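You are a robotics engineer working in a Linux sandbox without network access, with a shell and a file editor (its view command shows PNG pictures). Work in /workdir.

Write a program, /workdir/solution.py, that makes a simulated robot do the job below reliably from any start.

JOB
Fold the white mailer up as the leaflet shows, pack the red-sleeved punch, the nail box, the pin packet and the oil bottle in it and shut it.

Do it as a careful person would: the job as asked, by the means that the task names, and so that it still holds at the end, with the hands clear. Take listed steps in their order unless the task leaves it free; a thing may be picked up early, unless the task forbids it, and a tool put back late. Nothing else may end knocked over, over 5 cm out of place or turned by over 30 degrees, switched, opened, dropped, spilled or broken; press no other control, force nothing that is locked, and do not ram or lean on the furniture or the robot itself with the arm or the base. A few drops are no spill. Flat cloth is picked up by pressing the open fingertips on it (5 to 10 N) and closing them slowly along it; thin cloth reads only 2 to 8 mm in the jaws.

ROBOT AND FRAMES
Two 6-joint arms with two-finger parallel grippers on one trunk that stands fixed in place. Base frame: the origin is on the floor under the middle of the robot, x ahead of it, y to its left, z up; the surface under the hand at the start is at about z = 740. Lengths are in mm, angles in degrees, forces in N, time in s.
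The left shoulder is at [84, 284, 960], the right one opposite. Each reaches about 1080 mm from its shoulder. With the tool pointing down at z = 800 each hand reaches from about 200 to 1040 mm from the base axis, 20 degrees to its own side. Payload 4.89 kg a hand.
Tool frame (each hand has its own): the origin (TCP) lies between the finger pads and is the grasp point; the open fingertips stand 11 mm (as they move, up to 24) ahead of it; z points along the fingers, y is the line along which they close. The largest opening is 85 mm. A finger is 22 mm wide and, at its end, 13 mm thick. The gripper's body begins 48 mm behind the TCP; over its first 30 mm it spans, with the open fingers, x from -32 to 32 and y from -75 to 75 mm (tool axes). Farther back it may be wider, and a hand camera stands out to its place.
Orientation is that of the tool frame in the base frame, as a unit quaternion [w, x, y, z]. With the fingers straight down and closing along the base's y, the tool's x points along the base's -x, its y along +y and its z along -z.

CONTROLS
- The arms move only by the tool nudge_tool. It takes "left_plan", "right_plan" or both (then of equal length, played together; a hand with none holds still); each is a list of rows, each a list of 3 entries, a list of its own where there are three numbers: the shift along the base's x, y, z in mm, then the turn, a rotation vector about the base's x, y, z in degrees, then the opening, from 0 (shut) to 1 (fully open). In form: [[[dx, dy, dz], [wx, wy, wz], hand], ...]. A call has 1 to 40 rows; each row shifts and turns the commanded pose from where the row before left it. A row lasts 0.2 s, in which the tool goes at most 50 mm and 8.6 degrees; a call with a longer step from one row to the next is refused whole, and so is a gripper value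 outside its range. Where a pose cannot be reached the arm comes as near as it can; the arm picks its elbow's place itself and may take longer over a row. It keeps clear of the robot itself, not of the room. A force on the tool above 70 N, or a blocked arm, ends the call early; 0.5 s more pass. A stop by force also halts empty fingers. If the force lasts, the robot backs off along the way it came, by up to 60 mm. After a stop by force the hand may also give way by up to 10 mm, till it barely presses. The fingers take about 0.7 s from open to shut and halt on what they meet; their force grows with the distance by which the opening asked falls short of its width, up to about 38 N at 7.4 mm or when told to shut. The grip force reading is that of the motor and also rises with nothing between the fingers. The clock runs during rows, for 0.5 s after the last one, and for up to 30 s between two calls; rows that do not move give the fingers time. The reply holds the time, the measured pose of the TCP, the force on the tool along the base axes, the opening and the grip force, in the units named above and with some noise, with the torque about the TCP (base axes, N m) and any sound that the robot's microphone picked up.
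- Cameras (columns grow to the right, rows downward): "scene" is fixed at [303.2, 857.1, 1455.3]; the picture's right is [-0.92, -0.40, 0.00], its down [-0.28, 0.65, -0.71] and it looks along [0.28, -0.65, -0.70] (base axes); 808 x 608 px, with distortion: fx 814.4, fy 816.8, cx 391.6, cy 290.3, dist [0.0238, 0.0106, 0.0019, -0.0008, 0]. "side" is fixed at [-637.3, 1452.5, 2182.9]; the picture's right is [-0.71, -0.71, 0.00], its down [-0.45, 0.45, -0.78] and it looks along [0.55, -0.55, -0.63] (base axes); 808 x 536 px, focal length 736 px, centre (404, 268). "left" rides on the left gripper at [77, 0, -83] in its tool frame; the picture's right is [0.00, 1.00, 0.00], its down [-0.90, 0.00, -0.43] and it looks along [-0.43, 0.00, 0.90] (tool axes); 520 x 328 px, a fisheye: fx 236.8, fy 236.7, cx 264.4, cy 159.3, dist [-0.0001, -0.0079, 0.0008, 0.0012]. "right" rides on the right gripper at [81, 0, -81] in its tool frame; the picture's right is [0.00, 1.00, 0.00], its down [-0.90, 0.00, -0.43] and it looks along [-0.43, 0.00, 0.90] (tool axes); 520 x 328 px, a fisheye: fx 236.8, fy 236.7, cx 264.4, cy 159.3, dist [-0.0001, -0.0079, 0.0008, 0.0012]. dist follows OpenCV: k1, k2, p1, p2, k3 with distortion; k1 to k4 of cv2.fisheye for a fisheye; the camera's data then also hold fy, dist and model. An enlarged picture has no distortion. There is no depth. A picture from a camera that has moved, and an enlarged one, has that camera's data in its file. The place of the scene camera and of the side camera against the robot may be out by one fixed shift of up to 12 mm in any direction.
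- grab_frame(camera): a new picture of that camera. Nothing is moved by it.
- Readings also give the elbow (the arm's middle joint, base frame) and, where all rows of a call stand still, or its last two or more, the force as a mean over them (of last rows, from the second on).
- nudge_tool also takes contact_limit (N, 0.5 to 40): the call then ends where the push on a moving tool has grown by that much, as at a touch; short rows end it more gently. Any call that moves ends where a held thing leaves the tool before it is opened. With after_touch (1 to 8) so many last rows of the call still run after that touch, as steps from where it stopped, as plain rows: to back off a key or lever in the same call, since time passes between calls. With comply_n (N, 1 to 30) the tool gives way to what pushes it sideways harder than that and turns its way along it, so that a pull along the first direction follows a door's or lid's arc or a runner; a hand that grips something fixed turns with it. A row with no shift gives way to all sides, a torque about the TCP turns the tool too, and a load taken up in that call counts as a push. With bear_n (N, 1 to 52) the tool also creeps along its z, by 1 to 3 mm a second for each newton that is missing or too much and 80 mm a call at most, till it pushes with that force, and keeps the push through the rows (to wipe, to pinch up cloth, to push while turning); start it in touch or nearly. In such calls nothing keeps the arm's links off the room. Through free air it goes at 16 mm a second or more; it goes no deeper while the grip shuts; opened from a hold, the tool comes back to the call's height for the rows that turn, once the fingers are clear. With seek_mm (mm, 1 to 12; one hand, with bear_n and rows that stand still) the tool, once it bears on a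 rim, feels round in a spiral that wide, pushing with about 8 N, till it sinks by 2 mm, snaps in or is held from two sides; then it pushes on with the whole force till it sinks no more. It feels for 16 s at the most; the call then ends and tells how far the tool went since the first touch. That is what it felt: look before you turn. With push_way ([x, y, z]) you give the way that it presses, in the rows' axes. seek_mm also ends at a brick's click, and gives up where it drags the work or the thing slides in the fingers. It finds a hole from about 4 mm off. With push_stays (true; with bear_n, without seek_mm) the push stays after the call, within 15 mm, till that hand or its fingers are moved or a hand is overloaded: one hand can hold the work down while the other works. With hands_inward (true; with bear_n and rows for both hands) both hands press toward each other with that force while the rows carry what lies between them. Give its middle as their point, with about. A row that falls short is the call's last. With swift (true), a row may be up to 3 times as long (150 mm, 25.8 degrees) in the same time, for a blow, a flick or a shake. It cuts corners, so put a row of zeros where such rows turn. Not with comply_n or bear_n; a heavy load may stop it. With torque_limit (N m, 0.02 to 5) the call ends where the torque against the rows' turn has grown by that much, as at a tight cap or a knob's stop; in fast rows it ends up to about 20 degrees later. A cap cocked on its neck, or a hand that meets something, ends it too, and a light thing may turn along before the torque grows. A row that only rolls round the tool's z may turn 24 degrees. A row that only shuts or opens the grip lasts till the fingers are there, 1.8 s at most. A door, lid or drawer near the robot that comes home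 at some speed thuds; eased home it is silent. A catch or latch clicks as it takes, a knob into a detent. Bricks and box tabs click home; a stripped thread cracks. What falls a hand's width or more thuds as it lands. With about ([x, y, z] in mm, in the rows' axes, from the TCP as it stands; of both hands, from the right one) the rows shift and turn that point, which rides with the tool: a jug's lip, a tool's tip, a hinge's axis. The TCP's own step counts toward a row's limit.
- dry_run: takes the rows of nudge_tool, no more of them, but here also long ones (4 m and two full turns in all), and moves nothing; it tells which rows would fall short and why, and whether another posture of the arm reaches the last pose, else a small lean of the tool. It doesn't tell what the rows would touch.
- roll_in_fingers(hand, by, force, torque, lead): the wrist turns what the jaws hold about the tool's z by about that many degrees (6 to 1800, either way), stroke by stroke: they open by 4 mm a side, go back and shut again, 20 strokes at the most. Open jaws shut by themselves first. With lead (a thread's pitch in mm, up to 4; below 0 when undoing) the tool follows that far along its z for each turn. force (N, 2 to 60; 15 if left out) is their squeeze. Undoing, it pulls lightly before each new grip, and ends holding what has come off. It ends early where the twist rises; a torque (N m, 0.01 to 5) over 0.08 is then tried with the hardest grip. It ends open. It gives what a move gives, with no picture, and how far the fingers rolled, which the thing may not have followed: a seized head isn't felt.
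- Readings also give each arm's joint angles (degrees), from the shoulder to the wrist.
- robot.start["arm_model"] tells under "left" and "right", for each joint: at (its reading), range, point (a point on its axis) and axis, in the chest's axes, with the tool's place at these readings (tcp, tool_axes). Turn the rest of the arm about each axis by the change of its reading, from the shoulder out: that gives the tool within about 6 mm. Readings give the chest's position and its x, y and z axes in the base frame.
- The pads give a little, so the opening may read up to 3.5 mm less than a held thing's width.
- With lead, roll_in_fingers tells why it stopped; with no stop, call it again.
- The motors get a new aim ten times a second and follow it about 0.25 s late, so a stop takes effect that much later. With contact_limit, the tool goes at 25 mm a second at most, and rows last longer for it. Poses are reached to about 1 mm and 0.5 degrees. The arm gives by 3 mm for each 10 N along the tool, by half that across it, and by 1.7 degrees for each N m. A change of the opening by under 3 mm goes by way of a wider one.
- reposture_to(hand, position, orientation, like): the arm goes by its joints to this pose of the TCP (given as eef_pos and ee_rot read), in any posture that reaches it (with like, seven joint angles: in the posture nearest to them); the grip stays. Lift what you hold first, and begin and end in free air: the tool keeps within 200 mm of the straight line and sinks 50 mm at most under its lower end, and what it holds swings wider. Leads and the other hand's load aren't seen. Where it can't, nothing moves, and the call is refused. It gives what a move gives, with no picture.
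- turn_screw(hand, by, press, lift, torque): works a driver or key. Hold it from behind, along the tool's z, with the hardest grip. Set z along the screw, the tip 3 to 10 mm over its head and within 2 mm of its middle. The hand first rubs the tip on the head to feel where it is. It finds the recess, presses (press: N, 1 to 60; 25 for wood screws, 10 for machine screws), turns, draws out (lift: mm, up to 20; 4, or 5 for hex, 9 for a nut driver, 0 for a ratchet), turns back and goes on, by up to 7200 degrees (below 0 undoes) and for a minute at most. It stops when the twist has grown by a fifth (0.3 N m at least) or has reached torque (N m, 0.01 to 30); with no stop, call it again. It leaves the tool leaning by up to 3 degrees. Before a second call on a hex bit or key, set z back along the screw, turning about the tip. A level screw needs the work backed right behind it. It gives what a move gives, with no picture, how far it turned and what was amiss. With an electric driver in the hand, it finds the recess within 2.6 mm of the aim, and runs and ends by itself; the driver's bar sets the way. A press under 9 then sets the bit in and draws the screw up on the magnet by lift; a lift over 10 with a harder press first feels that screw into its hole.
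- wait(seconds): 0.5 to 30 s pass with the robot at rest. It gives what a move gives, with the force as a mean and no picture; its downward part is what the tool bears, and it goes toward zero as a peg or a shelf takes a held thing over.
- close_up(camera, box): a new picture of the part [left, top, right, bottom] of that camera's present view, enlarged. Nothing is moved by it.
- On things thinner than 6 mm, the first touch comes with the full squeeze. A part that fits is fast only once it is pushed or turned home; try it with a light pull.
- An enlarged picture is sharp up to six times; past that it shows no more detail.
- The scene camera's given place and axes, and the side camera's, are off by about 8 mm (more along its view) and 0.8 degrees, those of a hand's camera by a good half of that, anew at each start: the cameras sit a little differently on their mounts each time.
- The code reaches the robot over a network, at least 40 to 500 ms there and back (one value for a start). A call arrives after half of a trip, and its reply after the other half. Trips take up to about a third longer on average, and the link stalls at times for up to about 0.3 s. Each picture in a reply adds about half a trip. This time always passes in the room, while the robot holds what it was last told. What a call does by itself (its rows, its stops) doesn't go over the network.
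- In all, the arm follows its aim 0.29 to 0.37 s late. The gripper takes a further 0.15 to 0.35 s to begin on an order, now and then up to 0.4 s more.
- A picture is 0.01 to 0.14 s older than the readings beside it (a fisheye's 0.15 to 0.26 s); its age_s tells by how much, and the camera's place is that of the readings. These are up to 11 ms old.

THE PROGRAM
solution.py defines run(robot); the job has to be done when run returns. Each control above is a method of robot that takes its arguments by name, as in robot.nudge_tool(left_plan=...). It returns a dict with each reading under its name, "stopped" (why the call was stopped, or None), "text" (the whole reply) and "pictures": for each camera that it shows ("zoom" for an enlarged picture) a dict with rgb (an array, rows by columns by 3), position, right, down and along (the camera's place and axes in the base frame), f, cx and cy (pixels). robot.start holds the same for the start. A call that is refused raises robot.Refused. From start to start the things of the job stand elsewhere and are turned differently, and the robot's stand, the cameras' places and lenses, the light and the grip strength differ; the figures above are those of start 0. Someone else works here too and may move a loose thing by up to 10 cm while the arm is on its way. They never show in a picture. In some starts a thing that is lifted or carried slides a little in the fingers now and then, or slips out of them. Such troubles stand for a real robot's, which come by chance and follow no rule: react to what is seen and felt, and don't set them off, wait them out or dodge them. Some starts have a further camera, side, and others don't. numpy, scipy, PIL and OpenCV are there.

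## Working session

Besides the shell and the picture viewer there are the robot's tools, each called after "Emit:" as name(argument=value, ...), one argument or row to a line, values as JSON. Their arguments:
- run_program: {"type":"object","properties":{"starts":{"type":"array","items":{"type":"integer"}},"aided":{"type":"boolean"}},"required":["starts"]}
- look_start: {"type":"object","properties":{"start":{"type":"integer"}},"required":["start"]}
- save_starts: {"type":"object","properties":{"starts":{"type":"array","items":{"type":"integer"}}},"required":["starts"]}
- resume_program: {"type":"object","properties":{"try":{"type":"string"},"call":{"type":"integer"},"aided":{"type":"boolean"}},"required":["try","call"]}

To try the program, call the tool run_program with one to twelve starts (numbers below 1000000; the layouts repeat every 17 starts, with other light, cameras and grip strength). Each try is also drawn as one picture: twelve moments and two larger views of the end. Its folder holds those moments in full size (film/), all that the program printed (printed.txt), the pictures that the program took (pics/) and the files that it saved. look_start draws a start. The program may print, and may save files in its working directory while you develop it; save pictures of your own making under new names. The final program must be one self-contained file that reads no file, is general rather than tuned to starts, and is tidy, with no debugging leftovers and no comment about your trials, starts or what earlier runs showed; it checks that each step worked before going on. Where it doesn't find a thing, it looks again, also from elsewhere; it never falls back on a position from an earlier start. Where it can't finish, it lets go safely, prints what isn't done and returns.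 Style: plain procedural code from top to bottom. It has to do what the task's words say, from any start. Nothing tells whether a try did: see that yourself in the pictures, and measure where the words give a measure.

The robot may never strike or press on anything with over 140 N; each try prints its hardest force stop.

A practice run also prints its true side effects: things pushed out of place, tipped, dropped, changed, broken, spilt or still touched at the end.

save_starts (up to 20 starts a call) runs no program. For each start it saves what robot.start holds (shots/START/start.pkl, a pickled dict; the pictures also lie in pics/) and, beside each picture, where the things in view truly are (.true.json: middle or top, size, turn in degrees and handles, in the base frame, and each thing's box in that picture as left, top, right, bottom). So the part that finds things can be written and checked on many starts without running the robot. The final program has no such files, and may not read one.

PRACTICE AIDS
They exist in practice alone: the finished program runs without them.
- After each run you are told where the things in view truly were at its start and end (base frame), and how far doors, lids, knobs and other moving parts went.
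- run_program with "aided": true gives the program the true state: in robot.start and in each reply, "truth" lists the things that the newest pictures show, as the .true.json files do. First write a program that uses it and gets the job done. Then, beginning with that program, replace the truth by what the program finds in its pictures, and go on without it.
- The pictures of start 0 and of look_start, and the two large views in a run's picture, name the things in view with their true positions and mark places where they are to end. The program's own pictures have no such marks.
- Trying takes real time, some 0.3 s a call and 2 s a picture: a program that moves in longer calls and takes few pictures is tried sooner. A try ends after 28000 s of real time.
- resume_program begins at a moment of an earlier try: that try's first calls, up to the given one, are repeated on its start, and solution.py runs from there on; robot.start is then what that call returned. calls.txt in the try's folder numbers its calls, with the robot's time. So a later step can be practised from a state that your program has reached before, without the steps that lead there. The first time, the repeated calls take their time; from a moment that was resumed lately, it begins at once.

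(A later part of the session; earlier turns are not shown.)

```bash
cd /workdir && cat src/c_see.py
```

```text
# ---------------------------------------------------------------- pictures

def prepare(hand, picture):
    """A hand camera's picture with its colours taken relative to the table's wood."""
    rgb = picture['rgb'].astype(np.float32) + 3
    warmth = np.log(rgb[..., 0] / rgb[..., 2])
    warm = (warmth > 0.3) & (warmth < 0.9) & (rgb[..., 0] > 50)
    if warm.sum() > 8000 or hand not in now.wood:
        now.wood[hand] = np.median(rgb[warm], 0)
    rgb /= now.wood[hand]
    r, g, b = np.moveaxis(np.log(cv2.GaussianBlur(rgb, (0, 0), 0.7)), -1, 0)
    cool, green = b - r, g - (r + b) / 2
    return SimpleNamespace(
        hand=hand, lens=picture, slip=np.zeros(6), tint=rgb[..., 2] - rgb[..., 0],
        lit=np.maximum(r, b) > -0.7,
        wood=(abs(cool) < 0.17) & (abs(green) < 0.1) & (r > -0.9),
        card=(cool > 0.24) & (cool < 0.6) & (abs(green) < 0.09) & (b > -0.1),
        white=(cool > 0.24) & (cool < 0.6) & (abs(green) < 0.09) & (b > 0.4),
        red=(cool < -0.4) & (green < -0.35),
        yellow=(cool < -0.35) & (green > 0.12) & (r > -0.3),
        blue=(cool > 0.66) & (b > 0.1) & (green > -0.1),
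        green=(green > 0.2) & (cool > -0.1) & (cool < 0.8) & (g > -1.2))


def camera(view):
    """The camera's place and axes, corrected for how it sits on its mount."""
    lens = view.lens
    axes = np.stack([lens['right'], lens['down'], lens['along']], 1)
    error = now.mount[view.hand] + view.slip
    return lens['position'] + axes @ error[:3], axes @ spin(error[3:])


def bend(lens, angle):
    k, square = lens['dist'], angle * angle
    return angle * (1 + square * (k[0] + square * (k[1] + square * (k[2] + square * k[3]))))


def project(view, points):
    place, axes = camera(view)
    lens, d = view.lens, (points - place) @ axes
    r = np.hypot(d[..., 0], d[..., 1]) + 1e-9
    scale = bend(lens, np.minimum(np.arctan2(r, d[..., 2]), 1.5)) / r
    return d[..., :2] * scale[..., None] * (lens['f'], lens['fy']) + (lens['cx'], lens['cy'])


def back_project(view, pixels, z):
    """Where the rays through these pixels meet the level z."""
    place, axes = camera(view)
    lens = view.lens
    d = (pixels - (lens['cx'], lens['cy'])) / (lens['f'], lens['fy'])
    r = np.linalg.norm(d, axis=1, keepdims=True) + 1e-9
    angle = 2 * r - bend(lens, r)
    rays = np.hstack([d / r * np.sin(angle), np.cos(angle)]) @ axes.T
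    return place + rays * (z - place[2]) / np.minimum(rays[:, 2:], -0.05)


def lookup(image, pixels):
    """The image's values at the nearest pixels; zero outside it."""
    x, y = np.moveaxis(np.rint(pixels).astype(int), -1, 0)
    inside = (x >= 0) & (x < image.shape[1]) & (y >= 0) & (y < image.shape[0])
    return image[np.where(inside, y, 0), np.where(inside, x, 0)] * inside


# ---------------------------------------------------------------- the mailer's model

def cut_panels():
    """Each panel of the flat blank: its parent, a point on its crease, its way out and its outline."""
    def across(half):
        return half + [(-u, v) for u, v in half[::-1]]

    def along(half):
        return half + [(u, -v) for u, v in half[::-1]]

    corner = [(72 + 20 * cos(a), 268 + 20 * sin(a)) for a in range(0, 91, 30)]
    ear = [(104.8, 61), (158.8, 61), (158.8, 101), (135, 115.3), (104.8, 117.2)]
    wing = [(96.8, 122), (112, 126.3), (125.3, 137), (140.6, 156.8), (148, 170), (148, 209), (96.8, 227.5)]
    inner = [(175.9, 56), (233.4, 53), (233.4, 42), (235.4, 40), (235.4, 20), (233.4, 18)]
    panels = {
        'floor': (None, (0, 0), 0, across([(108.3, -59), (108.3, 59)])),
        'front': ('floor', (0, -59), -90, across([(5, -110), (10.5, -119.2), (104.8, -119.2), (104.8, -59)])),
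        'back': ('floor', (0, 59), 90, across([(104.8, 59), (104.8, 120)])),
        'lid': ('back', (0, 120), 90, across([(96.8, 120), (96.8, 235)])),
        'tuck': ('lid', (0, 235), 90, across([(92, 235)] + corner))}
    for s, name in ((1, 'right '), (-1, 'left ')):
        for part, parent, u, outline in (
                ('front ear', 'front', 104.8, [(u, -v) for u, v in ear]),
                ('back ear', 'back', 104.8, ear),
                ('wing', 'lid', 96.8, wing),
                ('outer', 'floor', 108.3, along([(108.3, 60.3), (169.1, 60.3)])),
                ('top', name + 'outer', 169.1, along([(169.1, 58), (175.9, 58)])),
                ('inner', name + 'top', 175.9, along(inner))):
            panels[name + part] = (parent, (s * u, 0), 90 - 90 * s, [(s * a, b) for a, b in outline])
    return panels


PANELS = cut_panels()


def rim(outline):
    """Points along an outline, on both faces of the card, with the outline's direction there."""
    points, ways = [], []
    for a, b in zip(np.array(outline, float), np.roll(outline, -1, 0)):
        count = int(np.ceil(np.linalg.norm(b - a) / 7))
        points += [a + (b - a) * i / count for i in range(count)]
        ways += [unit(b - a) * (i > 0) for i in range(count)]
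    return (np.vstack([np.c_[points, np.full(len(points), z)] for z in (0, CARD)]),
            np.vstack([np.c_[ways, np.zeros(len(ways))]] * 2))


RIMS = {name: rim(panel[3]) for name, panel in PANELS.items()}


def pose_mailer(box):
    """The rim points of the folded mailer in the base frame, and each crease's place, axis and panels."""
    frames, creases, points, ways, owners = {None: (box.axes, box.origin)}, {}, [], [], []
    for name, (parent, at, way, _) in PANELS.items():
        axes, origin = frames[parent]
        at, axis = vec(*at, CARD / 2), flat(way - 90)
        fold = turn(axis, box.folds.get(name, 0))
        frames[name] = axes @ fold, origin + axes @ (at - fold @ at)
        creases[name] = origin + axes @ at, axes @ axis, []
        above = name
        while above:
            creases[above][2].append(name)
            above = PANELS[above][0]
        points.append(RIMS[name][0] @ frames[name][0].T + frames[name][1])
        ways.append(RIMS[name][1] @ frames[name][0].T)
        owners += [name] * len(points[-1])
    return np.vstack(points), np.vstack(ways), np.array(owners), creases


def silhouette(view, points, owners, zoom=1):
    mask = np.zeros(np.multiply(view.wood.shape, zoom), np.uint8)
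    pixels = np.rint(((project(view, points) + 0.5) * zoom - 0.5) * 16).astype(np.int32)
    for name in PANELS:
        for face in np.split(pixels[owners == name], 2):
            cv2.fillPoly(mask, [face], 1, shift=4)
    return cv2.morphologyEx(mask, cv2.MORPH_CLOSE, np.ones((4 * zoom + 1,) * 2, np.uint8))


def outline_in(view, points, ways, owners):
    """The rim points on the mailer's outline in this view: their numbers, pixels, outward normals,
    and how far the outline shifts outward for each mm that they move."""
    mask = silhouette(view, points, owners, 3)
    pixels = project(view, points)
    along = project(view, points + ways) - pixels
    normals = unit(along[:, ::-1] * (1, -1) + 1e-9)
    ahead, behind = (lookup(mask, (pixels + d * normals) * 3 + 1) for d in (0.8, -0.8))
    normals *= np.where(ahead, -1, 1)[:, None]
    keep = np.flatnonzero((ahead != behind) & (np.linalg.norm(along, axis=1) > 0.1))
    pixels, normals = pixels[keep], normals[keep]
    gains = np.stack([((project(view, points[keep] + e) - pixels) * normals).sum(1) for e in np.eye(3)], 1)
    return keep, pixels, normals, gains


def edge_offsets(view, pixels, normals, span):
    """How far along each normal the card gives way to wood, and whether it does so within the span."""
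    steps = np.arange(-span - 3, span + 3.1, 0.5)
    line = (pixels[:, None] + steps[:, None] * normals[:, None]).astype(np.float32)
    tint = cv2.remap(view.tint, line[..., 0], line[..., 1], cv2.INTER_LINEAR)
    drop = cv2.GaussianBlur(tint[:, :-4] - tint[:, 4:], (7, 1), 1.2)[:, 3:-3]
    valid = lookup(view.card, line[:, 1:-11]) & lookup(view.wood, line[:, 11:-1])
    best = np.argmax(drop[:, 1:-1] * valid * np.exp(-(steps[6:-6] / span) ** 2 / 4), 1)
    before, at, after = (drop[np.arange(len(best)), best + i] for i in range(3))
    offsets = steps[6:-6][best] + np.clip((before - after) / np.minimum(before - 2 * at + after, -1e-6) / 4, -0.5, 0.5)
    return offsets, valid[np.arange(len(best)), best] & (at > 0.08)


def search_mailer(views, box, reach, swing, step):
    """Move the model to where, within this reach and swing, its outline best parts card from wood."""
    points, ways, owners, _ = pose_mailer(box)
    shifts = grid(np.arange(-reach, reach + 1, step), np.arange(-reach, reach + 1, step), [0])
    yaws = np.arange(-swing, swing + 0.1, step / 3)
    scores = np.zeros((len(yaws), len(shifts)))
    for view in views:
        keep, _, _, gains = outline_in(view, points, ways, owners)
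        few = slice(None, None, len(keep) // 70 + 1)
        edge, out = points[keep[few]] - box.origin, unit(gains[few] * (1, 1, 0)) * step
        for i, yaw in enumerate(yaws):
            inner, outer = (project(view, (edge + d) @ turn(UP, yaw).T + box.origin + shifts[:, None])
                            for d in (-out, out))
            card, wood = lookup(view.card, inner), lookup(view.wood, outer)
            scores[i] += (card & wood).sum(1) - lookup(view.wood, inner).sum(1)
    i, j = np.unravel_index(scores.argmax(), scores.shape)
    box.origin, box.axes = box.origin + shifts[j], turn(UP, yaws[i]) @ box.axes


def search_folds(views, box, names):
    """Turn each of these creases, and the next one with it, to where the model covers the most white and the least wood."""
    worths = [view.white * 1.2 - view.wood * 0.8 - 0.2 for view in views]
    expected = {name: box.folds.setdefault(name, 0) for name in names}

    def score(folds):
        points, _, owners, _ = pose_mailer(SimpleNamespace(origin=box.origin, axes=box.axes, folds=folds))
        return (sum((silhouette(view, points, owners) * worth).sum() for view, worth in zip(views, worths))
                - sum(abs(folds[name] - expected[name]) for name in names))

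    for name in names:
        options = [{**box.folds, name: angle, child: next_angle} for child in names if PANELS[child][0] == name
                   for angle, next_angle in grid(range(0, 91, 15), range(0, 91, 15))]
        box.folds = max([box.folds] + options, key=score)
    for name in names * 2:
        box.folds = max([box.folds] + [{**box.folds, name: angle} for angle in range(0, 100, 8)], key=score)


def fit_mailer(views, box, loose, rise=0.5, learn=False):
    """Fit the model's pose and its loose creases (name: how unsure) to its outline in the views.

    rise tells how far its floor may be off the table. With learn, the cameras' mounts are fitted too.
    Returns the share of the outline that is seen where it should be, and how unsure the pose stays.
    """
    first, count = dict(box.folds), 6 + len(loose)
    mount = [3, 3, 3, 0.005, 0.005, 0.005]
    unsure = np.concatenate([[50, 50, rise, rise / 130, rise / 130, 0.5], np.radians(list(loose.values())),
                             np.multiply(mount * 2, 1 if learn else 1e-4)]
                            + [np.multiply(mount, 0.25 if now.calibrated or learn else 1)] * len(views))
    for span in (10, 8, 6, 4, 3, 2, 2, 2):
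        points, ways, owners, creases = pose_mailer(box)
        state = np.concatenate([[0, 0, box.origin[2] - TABLE, -box.axes[1, 2], box.axes[0, 2], 0],
                                [np.radians(box.folds.get(n, 0) - first.get(n, 0)) for n in loose]]
                               + [now.mount[hand] * learn for hand in HANDS] + [view.slip for view in views])
        matrix, pull, hits, shown = np.diag(unsure ** -2.0), -state / unsure ** 2, 0, 1
        for k, view in enumerate(views):
            keep, pixels, normals, gains = outline_in(view, points, ways, owners)
            if not len(keep):
                continue
            offsets, found = edge_offsets(view, pixels, normals, span)
            at, (place, axes) = points[keep], camera(view)
            slopes = np.zeros((len(keep), len(unsure)))
            slopes[:, :6] = np.c_[gains, np.cross(at - box.origin, gains)]
            for j, name in enumerate(loose):
                pivot, axis, moved = creases[name]
                slopes[:, 6 + j] = np.cross(at - pivot, gains) @ axis * np.isin(owners[keep], moved)
            for block in (HANDS.index(view.hand), 2 + k):
                slopes[:, count + 6 * block:][:, :6] = -np.c_[gains @ axes, np.cross(at - place, gains) @ axes]
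            weights = found / (1 + (offsets / (span / 4)) ** 2) / (span / 2.5) ** 2
            matrix += slopes.T @ (slopes * weights[:, None])
            pull += slopes.T @ (offsets * weights)
            hits += (found & (abs(offsets) < 1.2)).sum()
            shown += (lookup(view.wood, pixels + 3 * normals) | lookup(view.wood, pixels - 3 * normals)).sum()
        change = np.linalg.solve(matrix, pull)
        box.origin, box.axes = box.origin + change[:3], spin(change[3:6]) @ box.axes
        for name, angle in zip(loose, np.degrees(change[6:count])):
            box.folds[name] = box.folds.get(name, 0) + angle
        for held, part in zip([now.mount[hand] for hand in HANDS] + [view.slip for view in views],
                              change[count:].reshape(-1, 6)):
            held += part
    spread = np.sqrt(np.diag(np.linalg.inv(matrix)))
    return hits / shown, max(spread[0], spread[1], spread[5] * 100)


# ---------------------------------------------------------------- the things to pack

THINGS = {
    'punch': ('red', (60, 32, 32)),
    'nail box': ('yellow', (70, 42, 22)),
    'pin packet': ('blue', (55, 36, 18)),
    'oil bottle': ('white', (50, 31, 18))}


def blobs(mask, least):
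    """The outlines of a mask's patches."""
    mask = cv2.morphologyEx(mask.astype(np.uint8), cv2.MORPH_CLOSE, np.ones((3, 3), np.uint8))
    outlines = cv2.findContours(mask, cv2.RETR_EXTERNAL, cv2.CHAIN_APPROX_NONE)[0]
    return [outline[:, 0].astype(float) for outline in outlines if len(outline) >= least]


def match_block(view, outline, size, level, rounded):
    """Fit a block of this size, lying on any face at this level, to an outline in the picture."""
    ways, yaws, best = np.arange(0, 180, 7.5), np.arange(180.0), None
    rays = np.stack([cos(ways), sin(ways)])
    for order in ((0, 1, 2), (0, 2, 1), (1, 2, 0))[:1 if rounded else 3]:
        length, width, height = (size[i] for i in order)
        points = back_project(view, outline, TABLE + level + height / 2)
        low, high = (points[:, :2] @ rays).min(0), (points[:, :2] @ rays).max(0)
        sight = points.mean(0) - camera(view)[0]
        ends, sides = length * abs(cos(ways - yaws[:, None])), width * abs(sin(ways - yaws[:, None]))
        slant = abs(sight[:2] @ rays / sight[2]) * height
        misses = high - low - ends - (np.hypot(sides, slant) if rounded else sides + slant)
        misfits = np.hypot(misses.std(1), 0.4 * misses.mean(1)) + 1.5 * (height > size[2])
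        if best is None or misfits.min() < best.misfit:
            centre = vec(*np.linalg.lstsq(rays.T, (low + high) / 2, rcond=None)[0], points[0, 2])
            best = SimpleNamespace(centre=centre, way=flat(yaws[misfits.argmin()]), misfit=misfits.min(),
                                   size=(length, width, height), distance=np.linalg.norm(sight))
    return best


def spot_thing(name, views, near=None):
    """The best match for a thing on the table in these views, or None. Its way points to the shaft or the nozzle."""
    colour, size = THINGS[name]
    found = []
    for view in views:
        mask, nozzles = getattr(view, colour), None
        if name == 'oil bottle':
            points, _, owners, _ = pose_mailer(now.box)
            mask = mask & (cv2.dilate(silhouette(view, points, owners), np.ones((5, 5), np.uint8)) == 0)
            nozzles = [back_project(view, outline, TABLE + 9).mean(0) for outline in blobs(view.green, 3)]
        for outline in blobs(mask, 16):
            thing = match_block(view, outline, size, 6 * (name == 'punch'), name == 'punch')
            if name == 'punch':
                ends = [lookup(view.wood, project(view, thing.centre + np.outer(s * np.arange(45, 95, 3), thing.way)))
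                        for s in (1, -1)]
                thing.way *= 1 if ends[0].sum() < ends[1].sum() else -1
            if nozzles is not None:
                own = [n - thing.centre for n in nozzles if np.linalg.norm(n - thing.centre) < 48]
                if not own:
                    continue
                thing.way *= 1 if own[0] @ thing.way > 0 else -1
            if thing.misfit < 6 and (near is None or np.linalg.norm(thing.centre - near) < 160):
                found.append(thing)
    for thing in found:
        thing.witnesses = sum(np.linalg.norm(other.centre - thing.centre) < 9 for other in found)
    return min((thing for thing in found if near is not None or thing.witnesses > 1), default=None,
               key=lambda thing: thing.misfit + thing.distance / 150 - thing.witnesses)
```

```bash
cd /workdir && cat src/d_look.py src/e_fold.py
```

```text
# ---------------------------------------------------------------- looking
# A station is the place of the TCP and the roll of the upright tool.

STATIONS = ({'left': (500, 200, 1120, 0), 'right': (500, -200, 1120, 0)},
            {'left': (450, 480, 1100, 0), 'right': (680, -150, 1100, 0)},
            {'left': (640, 300, 1130, 0), 'right': (470, -420, 1100, 0)})


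def go_to(stations):
    move({hand: over(hand, (within_reach(hand, vec(*place), rolled(roll)), rolled(roll), FULL, 1), 300) + [stay(3)]
          for hand, (*place, roll) in stations.items()})


def snap(hand):
    return prepare(hand, now.robot.grab_frame(camera=hand)['pictures'][hand])


def look(stations):
    go_to(stations)
    return [snap(hand) for hand in stations]


def beside_mailer(roll=0):
    x, y, _ = now.origin + (45 * now.axes[:, 1] if angle_of('back') < 15 else 0) - (40 * cos(roll), 0, 0)
    return {'left': (x, y + 190, 1045, -roll), 'right': (x, y - 190, 1045, roll)}


def find_blank(views=None):
    """Find the flat blank in these views, or else in new ones."""
    for stations in STATIONS[:1] + STATIONS:
        views = views or look(stations)
        now.box = SimpleNamespace(origin=vec(640, 0, TABLE), axes=np.eye(3), folds={})
        search_mailer(views[1:], now.box, 300, 180, 15)
        search_mailer(views, now.box, 18, 6, 6)
        if fit_mailer(views, now.box, {}, rise=6)[0] > 0.7:
            set_frame(now.box.origin, heading(now.box.axes[:, 0]))
            return views
        views = None
    raise Trouble('the mailer was not found')


def track_blank(hand):
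    """Follow the blank in this hand's picture. Tells whether it has strayed from where it was."""
    box, views = SimpleNamespace(origin=now.origin, axes=now.axes, folds=dict(now.box.folds)), [snap(hand)]
    search_mailer(views, box, 30, 8, 5)
    share, unsure = fit_mailer(views, box, {}, rise=1)
    if share < 0.6 or unsure > 5:
        return False
    set_frame(box.origin, heading(box.axes[:, 0]))
    return True


def calibrate():
    """Learn how the hand cameras sit on their mounts from the flat blank, seen with the tools rolled three ways."""
    box = now.box
    for least in (0.95, 0.92, 0.88, 0.84, 0.8):
        x, y, _ = now.origin + 45 * now.axes[:, 1]
        views = [view for roll, z in ((-80, 1060), (80, 1060), (0, 1130))
                 for view in look({'left': (x, y + 140, z, roll), 'right': (x, y - 140, z, roll)})]
        box.origin, box.axes = now.origin, now.axes
        search_mailer(views[-2:], box, 120, 24, 12)
        search_mailer(views[-2:], box, 12, 4, 4)
        for rise in (0.5, 4):
            share, _ = fit_mailer(views, box, {'back': 1, 'lid': 1, 'tuck': 1}, rise, learn=True)
            now.origin, now.axes = box.origin, box.axes
            if share > least:
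                now.calibrated = True
                return views
    raise Trouble('the blank was not seen clearly')


def look_at_mailer(worked=()):
    """Fit the mailer's model to new pictures. The creases just worked on may stand at any angle."""
    box = now.box
    box.origin, box.axes = now.origin, now.axes
    for roll, reach, swing, step in ((0, 12, 4, 4), (70, 42, 12, 6), (0, 135, 36, 9)):
        views = look(beside_mailer(roll))
        search_mailer(views, box, reach, swing, step)
        search_folds(views, box, list(worked))
        share, unsure = fit_mailer(views, box, {name: 8 if name in worked else 2 for name in list(PANELS)[1:]})
        if share > 0.7 and unsure < 1.5:
            set_frame(box.origin, heading(box.axes[:, 0]))
            return views
    raise Trouble('the mailer was not seen clearly')


def find_thing(name, views):
    """Find a thing in these views, or else in more of them."""
    for stations in STATIONS + STATIONS[:1]:
        thing = spot_thing(name, views)
        if thing:
            return thing
        views = views + look(stations)
    raise Trouble(f'the {name} was not found')


# ---------------------------------------------------------------- folding the tray
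# Card springs back, so each crease is bent well past its place and held there for a while.

def named(part):
    return ('right ' if now.side > 0 else 'left ') + part


def angle_of(name):
    return now.box.folds.get(name, 0)


def on_wall(angle, radius, face=-CARD / 2):
    """How far out from its crease and how high a point on a wall's outer face is."""
    return radius * cos(angle) - face * sin(angle), CARD / 2 + radius * sin(angle) + face * cos(angle)


def at_slots(height, opening=26, rows=1, u=101):
    return at((u, 0, height), leaning(45, (-1, 0, 0), (1, 0, 0)), opening, x=-11, rows=rows)


def pinch_slots(hand):
    """Let the fingertips' corners drop into the two slots of one side and grip the card between them."""
    move({hand: over(hand, at_slots(24, 48, u=103), 160)})
    press_at(hand, at_slots(7, 48, u=103), 5)
    if not now.calibrated and track_blank(hand):
        move({hand: [shifted(hand, 10 * UP), at_slots(12, 48, u=105), at_slots(2, 48, 2, 105)]})
    outward = now.side * now.axes[:, 0]
    bear(hand, 5, [shifted(hand, -(6 if now.calibrated else 12) * outward, 4), shifted(hand, 0, 4), stay(8, 26), stay(4)])
    check_hold(hand, 33, 41, 'the slots')


def under_front(angle):
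    axes, (out, z) = leaning(35, (0, -1, 0)), on_wall(angle, 60)
    overlap = axes[:, 2] if angle < 55 else vec(0, cos(angle), -sin(angle))
    return at(vec(85, -59 - out, z) + 10 * overlap, axes, x=-11)


def under_lid(angle, away=0):
    point = vec(72, 59 + 195 * cos(angle) + 8 * sin(angle), 195 * sin(angle) - 14 * cos(angle))
    return at(point + away * flat(22), leaning(48, flat(22), UP), x=11)


def start_walls():
    """Lift the blank, put the other hand's fingers under a wall, lay the blank down and raise that wall."""
    holder, folder = work_on(1)
    axes = leaning(35, (0, -1, 0))
    pinch_slots(holder)
    if angle_of('front') < 15:
        move({holder: [at_slots(45, rows=4)]})
        move({folder: over(folder, at((85, -150, 25), axes, x=-11), 160) + [under_front(24)]})
        move({holder: [at_slots(3, rows=8), stay(1)]})
        bear(holder, 15)
        move({folder: [under_front(a) for a in range(28, 73, 4)] + [stay(2)] + [under_front(a) for a in range(64, 23, -8)]
              + [at((85, -135, 35), axes, x=-11), at((100, -130, 110), leaning(15, (0, -1, 0)), x=-11)]})
        now.box.folds['front'] = 31
    if angle_of('back') < 15:
        move({holder: [at_slots(55, rows=5)]})
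        move({folder: [at((230, -100, 130), UPRIGHT, x=-11), at((200, 250, 130), leaning(48, flat(22), UP), x=11),
                       under_lid(10, 60), under_lid(10)]})
        move({holder: [at_slots(3, rows=8), stay(1)]})
        bear(holder, 15)
        move({folder: [under_lid(a) for a in range(14, 83, 4)] + [stay(3)] + [under_lid(a) for a in range(70, 25, -6)]
              + [under_lid(25, 70), under_lid(25, 110), at((260, 130, 170), leaning(20, flat(22), UP))]})
        now.box.folds['back'] = 31
    let_go(holder, 48, 60)


def stand_back_wall(folder):
    def on_lid(angle, radius, lean=0):
        out, z = on_wall(angle, radius)
        return at((70, 59 + out, z), leaning(lean, flat(22), (-1, 0, 0)), y=-8)

    def on_back(angle, radius, u=-30):
        out, z = on_wall(angle, radius)
        return at((u, 59 + out, z), leaning(25, (0, 1, 0), (-1, 0, 0)), y=8)

    low = min(25, angle_of('back') - 5)
    move({folder: over(folder, under_lid(low, 110), 200) + [under_lid(low, 70), under_lid(low)]
          + [under_lid(a) for a in range(25, 91, 5)]
          + [on_lid(a, 195, 1.2 * max(0, 130 - a)) for a in range(95, 136, 5)]})
    move({folder: [on_back(133, 190, 60), on_back(131, 60), on_back(140, 50), on_back(147, 50), stay(30),
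                   on_back(131, 60), on_back(125, 190, 60)] + [on_lid(a, 200) for a in range(120, 89, -10)]
          + [on_lid(70, 220), on_lid(80, 290), at((70, 90, 315), pointing((-1, 0, 0)))]}, step=25)
    now.box.folds['back'] = 85


def stand_front_wall(folder):
    def on_front(angle):
        out, z = on_wall(angle, 60 if angle < 90 else 48)
        return at((-70, -59 - out, z - 12 * (angle < 90)), UPRIGHT, x=-11)

    move({folder: [at((0, -140, 300), UPRIGHT, x=-11), at((-70, -140, 20), UPRIGHT, x=-11)]
          + [on_front(a) for a in range(25, 151, 5)] + [stay(34)] + [on_front(a) for a in range(143, 59, -10)]
          + [at((0, -100, 150), UPRIGHT, x=-11)]})
    now.box.folds['front'] = 84


def stand_walls():
    """Hold the blank down by its left panel and bend the back and the front wall until they stay up."""
    holder, folder = work_on(1)
    axes = leaning(12, (-1, 0, 0))
    move({holder: over(holder, at((-205, 0, 24), axes, FULL, x=11), 190)})
    press_at(holder, at((-205, 0, 7), axes, FULL, x=11), 30)
    if angle_of('back') < 70:
        stand_back_wall(folder)
    if angle_of('front') < 70:
        stand_front_wall(folder)
    let_go(holder, FULL)


def at_front_wall(z, opening=0, out=0, rows=1):
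    """The fingers astride the front wall, which leans out by this angle."""
    lean = turn((1, 0, 0), out)
    return at(vec(-50, -59, 0) + lean @ (0, 0, z), lean @ leaning(8, (-1, 0, 0)), opening, x=11, rows=rows)


def hold_front_wall(hand, out):
    move({hand: over(hand, at_front_wall(80, 40, 4), 160)})
    feel_along(hand, [at_front_wall(45, 40, 4)])
    move({hand: [at_front_wall(30, 40, 4), at_front_wall(10, 14, out, 4), at_front_wall(7, 0, out, 4), stay(1)]})
    bear(hand, 20)
    check_hold(hand, 1.5, 6, 'the front wall')


def fold_ears(side):
    """Sweep the two ears of one side round with the shut fingers."""
    def behind_front_ear(angle, z=24):
        radius, corner = 45 if angle <= 90 else 38, 11 * np.clip((90 - angle) / 10, -1, 1) + 8 * (80 < angle < 100)
        return at((117.8 + radius * cos(angle) + 1.5 * sin(angle), -59 + radius * sin(angle) - 1.5 * cos(angle) - corner, z),
                  UPRIGHT)

    def behind_back_ear(angle):
        radius, corner = 46 if angle <= 90 else 38, 11 * np.clip((90 - angle) / 10, -1, 1) + 8 * (80 < angle < 100)
        facing = min(angle + 15, 90)
        point = vec(104.8, 61.5, 24) + radius * flat(-angle) + 1.5 * flat(90 - angle)
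        return at(point + 13 * flat(90 - facing) - corner * flat(-facing), leaning(30 - facing / 9, flat(-facing)))

    holder, folder = work_on(side)
    hold_front_wall(holder, 0)
    move({folder: over(folder, behind_front_ear(-20, 90), 160) + [behind_front_ear(a) for a in range(-20, 141, 10)]
          + [behind_front_ear(148), stay(25)] + [behind_front_ear(a) for a in range(140, 59, -20)]
          + [behind_front_ear(50, 110)]})
    now.box.folds[named('front ear')] = 72
    outward = leaning(30, (1, 0, 0))
    move({folder: [at((215, 0, 110), leaning(20, (1, 0, 0))), at((215, 95, 60), outward), at((155, 95, 24), outward)]
          + [behind_back_ear(a) for a in range(0, 151, 10)] + [stay(25)] + [behind_back_ear(a) for a in range(140, 59, -20)]
          + [at((175, 15, 40), leaning(20, (0, -1, 0))), at((200, 0, 130), UPRIGHT)]})
    now.box.folds[named('back ear')] = 72
    let_go(holder, 30)


def raise_side(side):
    """Tip the tray up, put the fingers under the side panel, set the tray down and bend the outer wall up.

    The front wall is held leaning out: that lifts its ear, which would else jam against the rising wall.
    """
    def under(u, z, lean=55, rows=1):
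        return at((u, -15, z), leaning(lean, (1, 0, 0), (-1, 0, 1)), x=11, rows=rows)

    def on_arc(angle):
        out, z = on_wall(angle, 78)
        return under(108.3 + out, z, np.interp(angle, (60, 90), (55, 40)))

    holder, folder = work_on(side)
    hold_front_wall(holder, 10)
    place, axes, _ = now.aim[holder]
    place = place + 5 * UP
    move({holder: [(place + 24 * UP, turn(now.axes[:, 1], -7 * side) @ axes, None, 5)],
          folder: over(folder, under(255, 50), 130) + [under(255, 22, rows=3)]})
    move({folder: [under(210, 22, rows=2)]})
    move({holder: [(place, axes, None, 6), stay(1)]})
    bear(holder, 20)
    move({folder: [under(202, 48, rows=5), under(185, 50, rows=4)] + [on_arc(a) for a in range(42, 91, 4)]
          + [stay(8), under(160, 75, 40), under(240, 85, 30), at((245, -15, 110), pointing((-1, -1, 0)))]})
    move({holder: [at_front_wall(7, 0, -1, 5), stay(1)]})
    now.box.folds.update({named('outer'): 40, named('front ear'): 86, named('back ear'): 80})
    let_go(holder, 34)


def hold_left_wall(hand):
    def at_wall(v, z, opening=0, rows=1):
        return at((-105, v, z), leaning(10, (0, -1, 0)), opening, rows=rows)

    move({hand: over(hand, at_wall(-15, 85, 34), 160)})
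    feel_along(hand, [at_wall(-8, 50, 34)])
    move({hand: [at_wall(0, 20, 34, 2), at_wall(0, 20, rows=4), stay(2)]})
    check_hold(hand, 7, 13, 'the left wall')
    bear(hand, 20)


def hold_back_ear(hand):
    """Grip the far side's back ear and tip it down until the back wall is almost upright.

    If that wall leans out, its ear props up the double wall's top; if it leans in, its own edge does.
    """
    def at_ear(u, v, z, opening=0, tipped=0, rows=1):
        tip = turn((1, 0, 0), tipped)
        return at(vec(u, 59, 0) + tip @ (0, v - 59, z), tip @ leaning(5, (0, -1, 0)), opening, rows=rows)

    move({hand: over(hand, at_ear(-111, 15, 90, 32), 160)})
    feel_along(hand, [at_ear(-111, 30, 34, 32)])
    move({hand: [at_ear(-105.5, 30, 32, rows=6), stay(3)]})
    check_hold(hand, 1.5, 6, 'the back ear')
    move({hand: [at_ear(-105.5, 30, 32, 0, 86 - angle_of('back'), 5)]})
    bear(hand, 8)


def roll_side(side):
    """Roll the inner wall over the ears, squeeze it against the outer wall and press its tabs home."""
    def pushing(u, z, opening=0, lean=0, rows=1):
        return at((u, 0, z), leaning(lean, (1, 0, 0), (0, -1, 0)), opening, y=-opening / 2, rows=rows)

    def beyond(u, z, opening=0, lean=0, rows=1):
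        return at((u, 0, z), leaning(lean, (1, 0, 0), (0, -1, 0)), opening, y=opening / 2 + 13, rows=rows)

    def astride(inner, outer, z, rows=1):
        return at(((inner + outer) / 2, 0, z), UPRIGHT, outer - inner, rows=rows)

    def on_inner_wall(angle):
        radius = np.interp(angle, (20, 80), (33, 15))
        return beyond(105 - radius * sin(angle) + 3 * cos(angle), 64 + radius * cos(angle) + 2 * sin(angle), min(38, angle))

    def swung(angle):
        return astride(100 - 47 * sin(angle), 113, 62 - 47 * cos(angle))

    holder, folder = work_on(side)
    (hold_left_wall if side > 0 else hold_back_ear)(holder)
    if angle_of(named('top')) + angle_of(named('inner')) < 70:
        move({folder: over(folder, beyond(235, 45, 0, 25), 200)
              + [beyond(200, 52, 0, 25, 2), beyond(185, 66, 0, 18, 2), beyond(160, 80, 0, 6, 4), beyond(130, 92, rows=3),
                 beyond(110, 96, rows=3)] + [on_inner_wall(a) for a in range(0, 91, 10)] + [stay(1)]})
        bear(folder, 25)
        move({folder: [beyond(88, 65, 38, rows=2), beyond(65, 64, 38, rows=4), swung(75), swung(70)]})
    else:
        move({folder: over(folder, pushing(165, 90, FULL, 25), 200)
              + [pushing(160, 38, FULL, 25, 4), pushing(111, 46, FULL, 25, 8), pushing(111, 46, 55, 25, 3), astride(57, 113, 42, 6)]})
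    move({folder: [swung(a) for a in range(65, 24, -5)] + [astride(82, 112, 17), stay(2)]})
    now.clicks = 0
    now.box.folds.update({named(part): 89 for part in ('outer', 'top', 'inner', 'front ear', 'back ear')}, back=87)
    move({folder: [astride(90, 110, 20.5, 4), astride(96, 110, 22.5, 4), astride(100, 110, 24, 4),
                   astride(105, 105, 24, 5), stay(2)]})
    move({folder: [astride(105, 105, 16, 3), stay(1)]})
    above, on = (at((103, 0, z), leaning(10, (0, -1, 0)), rows=3) for z in (85, 71))
    move({folder: [astride(98, 112, 20, 5), astride(90, 120, 85, 2), above, on, stay(1)]})
    for newtons in (10, 20, 35):
        if newtons < 30 or now.clicks < 2:
            bear(folder, newtons)
    move({folder: [above]})
    let_go(holder, 14)


def carry_tray(place):
    """Take the tray by its front wall to another place, just clear of the table."""
    holder, other = work_on(1)
    park(other)
    hold_front_wall(holder, 5)
    move({holder: [at_front_wall(19, 0, 8, 3)]})
    set_frame(place, -90)
    move({holder: [at_front_wall(19, 0, 8, 3), at_front_wall(7, 0, 5, 3), stay(1)]}, step=15, swing=3)
    let_go(holder, 34)
```

```bash
cd /workdir && cat src/f_pack.py src/g_shut.py src/i_run.py
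```

```text
# ---------------------------------------------------------------- picking and packing

SPOTS = {'punch': (0, -24), 'nail box': (-32, 21), 'pin packet': (26, 26), 'oil bottle': (42, 21)}


def grip_point(name, thing):
    """Where the fingertips go: on the punch at the inner end of its sleeve, on the others at the middle."""
    x, y, _ = thing.centre + 17 * (name == 'punch') * thing.way
    return vec(x, y, TABLE + (13 if name == 'punch' else 8))


def best_grip(hand, name, lean, field):
    thing = now.things[name]
    poses = [tip_at(grip_point(name, thing), leaning(lean, s * thing.way), thing.size[1] + 24) for s in (1, -1)]
    costs = [pose_cost(hand, field, *pose[:3]) + abs(posture(hand, *pose[:2])[1]) / 100 for pose in poses]
    return poses[np.argmin(costs)][1], min(costs)


def pick(hand, name, lean):
    """Look at a thing from just above it and grip it. Tells whether its way points to the camera's side."""
    for _ in range(4):
        before = now.things[name]
        axes = best_grip(hand, name, lean, obstacles(without=name))[0]
        hover = tip_at(grip_point(name, before) + 130 * UP, pointing(axes[:, 0]), FULL)
        move({hand: over(hand, hover, 320) + [stay(3)]})
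        thing = now.things[name] = spot_thing(name, [snap(hand)], before.centre) or find_thing(name, [])
        if np.linalg.norm(thing.centre - before.centre) < 20 and abs(thing.way @ before.way) > cos(15):
            break
    else:
        raise Trouble(f'the {name} was not seen clearly')
    forward = np.sign(thing.way @ axes[:, 0])
    point, axes, across = grip_point(name, thing), leaning(lean, forward * thing.way), thing.size[1]
    move({hand: [tip_at(point + (thing.size[2] + 12) * UP, axes, across + 24, 3)]})
    feel_along(hand, [tip_at(point, axes, across + 24)], 8)
    move({hand: [tip_at(point, axes, across - 2, 3), stay(3, 0), stay(1)]})
    check_hold(hand, across - 7, across + 4, f'the {name}')
    return forward


def carry_thing(hand, name, goal):
    """Carry what is held to a pose, at that pose's height and by the freest of a few ways."""
    (start, _, _), (end, axes, _, _), field = now.aim[hand], goal, obstacles(without=name)
    lift = [shifted(hand, 15 * UP, 2), (vec(*start[:2], end[2]), None, 0, 2)]
    ways = [lift + [(vec(x, y, end[2]), turned, 0, 1), (end, axes, 0, 1)]
            for x in (start[0], end[0], 480, 560) for y in (start[1], end[1]) for turned in (None, axes)]

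    def cost(way):
        poses = interpolate(hand, way, 35, 8)
        return path_cost(pose_cost(hand, field, *map(np.array, zip(*poses)))) + len(poses) / 20

    move({hand: min(ways, key=cost)}, step=35)


def set_down(hand, way, opening):
    """Lower what is held along a way until it touches, and open the fingers there."""
    move({hand: [(place, axes, 0, rows) for place, axes, _, rows in way]}, contact_limit=6)
    now.held.clear()
    move({hand: [shifted(hand, UP), stay(4, opening), shifted(hand, 30 * UP, 3)]})


def shift_thing(name, centre, way):
    pick('left', name, 0)
    thing, field = now.things[name], obstacles(without=name)
    point, across = vec(*centre[:2], TABLE + 8), thing.size[1]
    axes = min((pointing(way), pointing(-way)), key=lambda axes: abs(posture('left', point, axes)[1])
               + 100 * pose_cost('left', field, *tip_at(point, axes, across + 24)[:3]))
    carry_thing('left', name, tip_at(point + 40 * UP, axes, across))
    move({'left': [tip_at(point + 12 * UP, axes, across)[:2] + (0, 2)]})
    set_down('left', [tip_at(point, axes, across)], across + 16)
    thing.centre, thing.way = vec(*centre[:2], thing.centre[2]), way


def in_tray(name, forward, z, du=0, rows=1):
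    """The pose that holds a thing at this height over its place in the tray."""
    work_on(1)
    axes = pointing((1, 0, 0)) if name == 'punch' else leaning(18, (0, -1, 0))
    off_middle = -10 * forward * (name in ('punch', 'oil bottle')) * unit(axes[:, 0] * (1, 1, 0))
    return at(vec(*SPOTS[name], z) + (du, 0, 0) + off_middle, axes, now.things[name].size[1])[:2] + (0, rows)


def put_in(hand, name, forward):
    """Lower a thing into the tray. The pin packet is slid along to make room for the bottle."""
    slide = [in_tray(name, forward, 12.5, -32)] if name == 'pin packet' else []
    move({hand: [in_tray(name, forward, 100, 250 if hand == 'right' else -250), in_tray(name, forward, 100)]}, step=35)
    set_down(hand, [in_tray(name, forward, 18 if name == 'punch' else 12.5)] + slide, now.things[name].size[1] + 7)
    if name == 'punch':
        move({hand: [at((-10 * forward, v, z), leaning(lean, (0, -1, 0), (1, 0, 0)), rows=rows) for v, z, lean, rows in
                     ((-24, 60, 0, 1), (-15, 60, 12, 3), (22, 55, 25, 2), (22, 18, 25, 3), (-4, 17, 12, 8),
                      (-4, 17, 12, 2), (5, 18, 15, 2), (0, 130, 15, 2))]})
    else:
        move({hand: [shifted(hand, 90 * UP, 2)]})
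    move({hand: [at((190 if hand == 'right' else -190, -40, 180), now.axes.T @ now.aim[hand][1], 40)]})


def is_in_tray(name, views):
    """Whether the thing's colour, for the white bottle that of its nozzle, shows between the tray's walls."""
    points = grid(np.arange(-98, 99, 2), np.arange(-56, 57, 2), [15]) @ now.axes.T + now.origin
    colour, least = ('green', 5) if name == 'oil bottle' else (THINGS[name][0], 80)
    return max(lookup(getattr(view, colour), project(view, points)).sum() for view in views) >= least


def fetch(name):
    hand = 'right' if name == 'punch' else 'left'
    forward = pick(hand, name, 0 if name == 'punch' else 18)
    carry_thing(hand, name, in_tray(name, forward, 100, 250 if hand == 'right' else -250))
    put_in(hand, name, forward)


def pack(name):
    for _ in range(5):
        attempt(fetch, name)
        if is_in_tray(name, look_at_mailer()):
            del now.things[name]
            return
    raise Trouble(f'the {name} could not be packed')


# ---------------------------------------------------------------- shutting the lid
# Here the lid's lean is counted from the upright toward the front wall.

def lid_way(lean):
    return vec(0, -sin(lean), cos(lean))


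def on_lid(lean, reach):
    return vec(0, 61, 62.5) + reach * lid_way(lean)


def on_tuck(lean, bent, reach, u, face=0):
    return on_lid(lean, 115) + reach * lid_way(lean + bent) + face * lid_way(lean + bent + 90) + (u, 0, 0)


def fold_wings():
    """Grip both wings from above, turn them in and lower the lid until they are between the side walls."""
    def at_wing(side, lean, bent, opening=0, away=0, rows=1):
        work_on(side)
        outward = vec(cos(bent), 0, 0) + sin(bent) * lid_way(lean + 90)
        axes = pointing(outward, -lid_way(lean) * cos(12) - outward * sin(12))
        return at(on_lid(lean, 76) + (96.8, 0, 0) + 26 * outward - away * axes[:, 2], axes, opening, rows=rows)

    def both(*poses):
        move({hand: [at_wing(side, *pose) for pose in poses] for hand, side in zip(HANDS, (-1, 1))})

    lean = angle_of('back') + angle_of('lid') - 88
    bent = {side: angle_of(name) for side, name in ((-1, 'left wing'), (1, 'right wing'))}
    sides = dict(zip(HANDS, (-1, 1)))
    move({hand: over(hand, at_wing(side, lean, bent[side], 36, 60), 240)
          + [at_wing(side, lean, bent[side], 36, rows=3), at_wing(side, lean, bent[side], rows=4), stay(2)]
          for hand, side in sides.items()})
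    for hand in HANDS:
        check_hold(hand, 1.5, 6, 'its wing')
    both(*[(0, a) for a in range(6, 97, 6) if a > min(bent.values())])
    both(*[(a, 95 if a < 40 else 92) for a in range(4, 57, 4)], (56, 92, 0, 0, 10))
    now.held.clear()
    both((56, 90, 24, 0, 3), (50, 90, 24, 70, 3), (20, 60, 24, 110))
    now.box.folds.update({'lid': 34, 'left wing': 86, 'right wing': 86})
    for hand, side in sides.items():
        work_on(side)
        move({hand: [at((210, -50, 250), UPRIGHT, 24)]})


def back_up(hand):
    """Stand the open fingers behind the back wall, so that the light box cannot slide away."""
    z = unit((0.3, -0.72, -1))
    axes = pointing(np.cross(np.cross(z, (0, -1, 0)), z), z)
    move({hand: [at((-270, -20, 200), UPRIGHT, 76)]
          + [at(point, axes, 76, x=11, rows=rows) for point, rows in
             (((-240, 110, 120), 1), ((15, 100, 80), 1), ((15, 80, 42), 3), ((15, 62.5, 42), 4))] + [stay(1)]})


def crease_tuck(hand, lean):
    """Grip the tuck from the side and bend it in."""
    def at_tuck(lean, bent, opening=0, away=0, rows=1):
        way = lid_way(lean + bent)
        axes = pointing(way, vec(-cos(22), 0, 0) + sin(22) * way)
        return at(on_tuck(lean, bent, 46, 74) - away * axes[:, 2], axes, opening, rows=rows)

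    aside = leaning(50, (1, 0.7, 0), (0, -1, 0))
    move({hand: [at((230, 20, 230), aside, 76), at_tuck(lean, 0, 76, 60), at_tuck(lean, 0, 76, rows=3),
                 at_tuck(lean, 0, rows=7), stay(2)]})
    check_hold(hand, 1.5, 6, 'the tuck')
    move({hand: [at_tuck(35 + a / 10, a) for a in range(5, 71, 5)]
          + [at_tuck(43.5, 85, rows=4), at_tuck(44.7, 97, rows=4), stay(3), at_tuck(38, 50, rows=8)]})
    now.held.clear()
    move({hand: [at_tuck(38, 50, 24, rows=3), at_tuck(38, 50, 24, 60, 2), at((200, -50, 220), aside, 46)]})
    now.box.folds['tuck'] = 50


def shut_lid():
    """Crease the tuck, steer it behind the front wall with one finger and press the lid down."""
    def finger(point, lean=20, opening=46, which=1, rows=1):
        axes = leaning(lean, (0, -1, 0), (1, 0, 0))
        return at(point, axes, opening, y=which * opening / 2 * np.sign(-axes[1, 1]), rows=rows)

    def behind_tuck(bent, above=0, rows=1):
        return finger(on_tuck(33 + 0.22 * (bent - 45), bent, 38, 35, -1.5) + above * UP, rows=rows)

    fence, folder = work_on(-1)
    back_up(fence)
    if angle_of('tuck') < 30:
        crease_tuck(folder, angle_of('lid') + angle_of('back') - 86.5)
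    move({folder: [finger((150, -70, 195)), behind_tuck(45, 25), behind_tuck(45, rows=3)]
          + [behind_tuck(a) for a in range(50, 116, 5)]
          + [stay(1), finger((35, -47, 82), rows=6), finger((35, -49, 70), rows=5), stay(1)]})
    resync(fence)
    move({folder: [finger((35, -6, 85), 0, 72, -1, 6), stay(1)],
          fence: [shifted(fence, now.axes @ (0, 25, 10), 3), shifted(fence, now.axes @ (100, 40, 100), 3)]})
    move({folder: [finger((35, -6, 66), 0, 72, -1, 8), stay(1)]})
    bear(folder, 12, [stay(15)])
    move({folder: [shifted(folder, 15 * UP, 5), shifted(folder, 100 * UP, 2)], fence: [at((-220, 20, 200), UPRIGHT, 76)]})
    now.box.folds.update(back=91, lid=87, tuck=92)


# ---------------------------------------------------------------- the job
# A step comes with its arguments and the least angles at which it must leave its creases.

FIRST_FOLDS = (
    (start_walls, (), {'front': 15, 'back': 15}),
    (stand_walls, (), {'front': 70, 'back': 70}),
    (fold_ears, (1,), {'right front ear': 45, 'right back ear': 45}),
    (fold_ears, (-1,), {'left front ear': 45, 'left back ear': 45}),
    (raise_side, (-1,), {'left outer': 25, 'left top': -20, 'back': 60}))
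LAST_FOLDS = (
    (raise_side, (1,), {'right outer': 25, 'right top': -20, 'back': 60}),
    (roll_side, (-1,), {'left outer': 80, 'left top': 20, 'left inner': 60, 'back': 60}),
    (roll_side, (1,), {'right outer': 80, 'right top': 20, 'right inner': 60}))
SHUTTING = (
    (fold_wings, (), {'lid': 22, 'left wing': 70, 'right wing': 70}),
    (shut_lid, (), {'lid': 80, 'tuck': 70}))


def work_through(steps):
    """Do each step and look at what it did; try again where it fell short."""
    for step, arguments, least in steps:
        for _ in range(3):
            attempt(step, *arguments)
            look_at_mailer(least)
            short = [name for name, angle in least.items() if angle_of(name) < angle]
            if not short:
                break
        else:
            raise Trouble(f'not folded far enough: {", ".join(short)}')


def take_to(place, carry):
    """Carry the mailer until it is seen at its place."""
    for _ in range(6):
        if np.linalg.norm(now.origin[:2] - place) < 15 and abs(wrap(heading(now.axes[:, 0]) + 90)) < 5:
            return
        attempt(carry, place)
        look_at_mailer()
    raise Trouble('the mailer could not be brought to its place')


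def glance(views=None):
    map_table(find_blank(views))


def survey():
    views = calibrate() + look(STATIONS[0]) + look(STATIONS[1])
    now.things = {name: find_thing(name, views) for name in THINGS}
    map_table(views)


def make_room():
    """Choose where to fold the first side, where the last and where to pack, and clear these places."""
    first = choose_place(FIRST_FOLDS, {}, vec(570, -20))
    trials = [rehearse(FIRST_FOLDS, first, {})]
    second = choose_place(LAST_FOLDS, trials[0].box.folds, first)
    trials.append(rehearse(((carry_tray, (second,), {}),) + LAST_FOLDS, first, trials[0].box.folds))
    packing = tuple((put_in, (HANDS[name == 'punch'], name, 1), {}) for name in THINGS) + SHUTTING
    third = choose_place(packing, trials[1].box.folds, vec(590, min(second[1], 30)))
    trials.append(rehearse(((carry_tray, (third,), {}),) + packing, second, trials[1].box.folds))
    trials[2].box.folds = trials[1].box.folds
    trials[2].box.origin = vec(*third, TABLE)
    clear_the_way(trials)
    return first, second, third


def run(robot):
    vars(now).update(robot=robot, reply=robot.start, held={}, clicks=0, rehearsal=None, wood={}, calibrated=False,
                     mount={hand: np.zeros(6) for hand in HANDS}, side=1, things={})
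    now.aim = {hand: (*measured(hand), min(FULL, width(hand))) for hand in HANDS}
    undone = ['folding the mailer', *(f'packing the {name}' for name in THINGS), 'shutting the lid']
    try:
        glance([prepare(hand, robot.start['pictures'][hand]) for hand in HANDS])
        free_blank(glance)
        survey()
        free_blank(survey)
        first, second, third = make_room()
        look_at_mailer()
        take_to(first, bring_blank)
        work_through(FIRST_FOLDS)
        take_to(second, carry_tray)
        work_through(LAST_FOLDS)
        undone.pop(0)
        take_to(third, carry_tray)
        for name in THINGS:
            pack(name)
            undone.pop(0)
        work_through(SHUTTING)
        print('The mailer is folded, packed and shut.')
    except Trouble as trouble:
        withdraw()
        print(f'Stopped because {trouble}. Not done: {", ".join(undone)}.')
```

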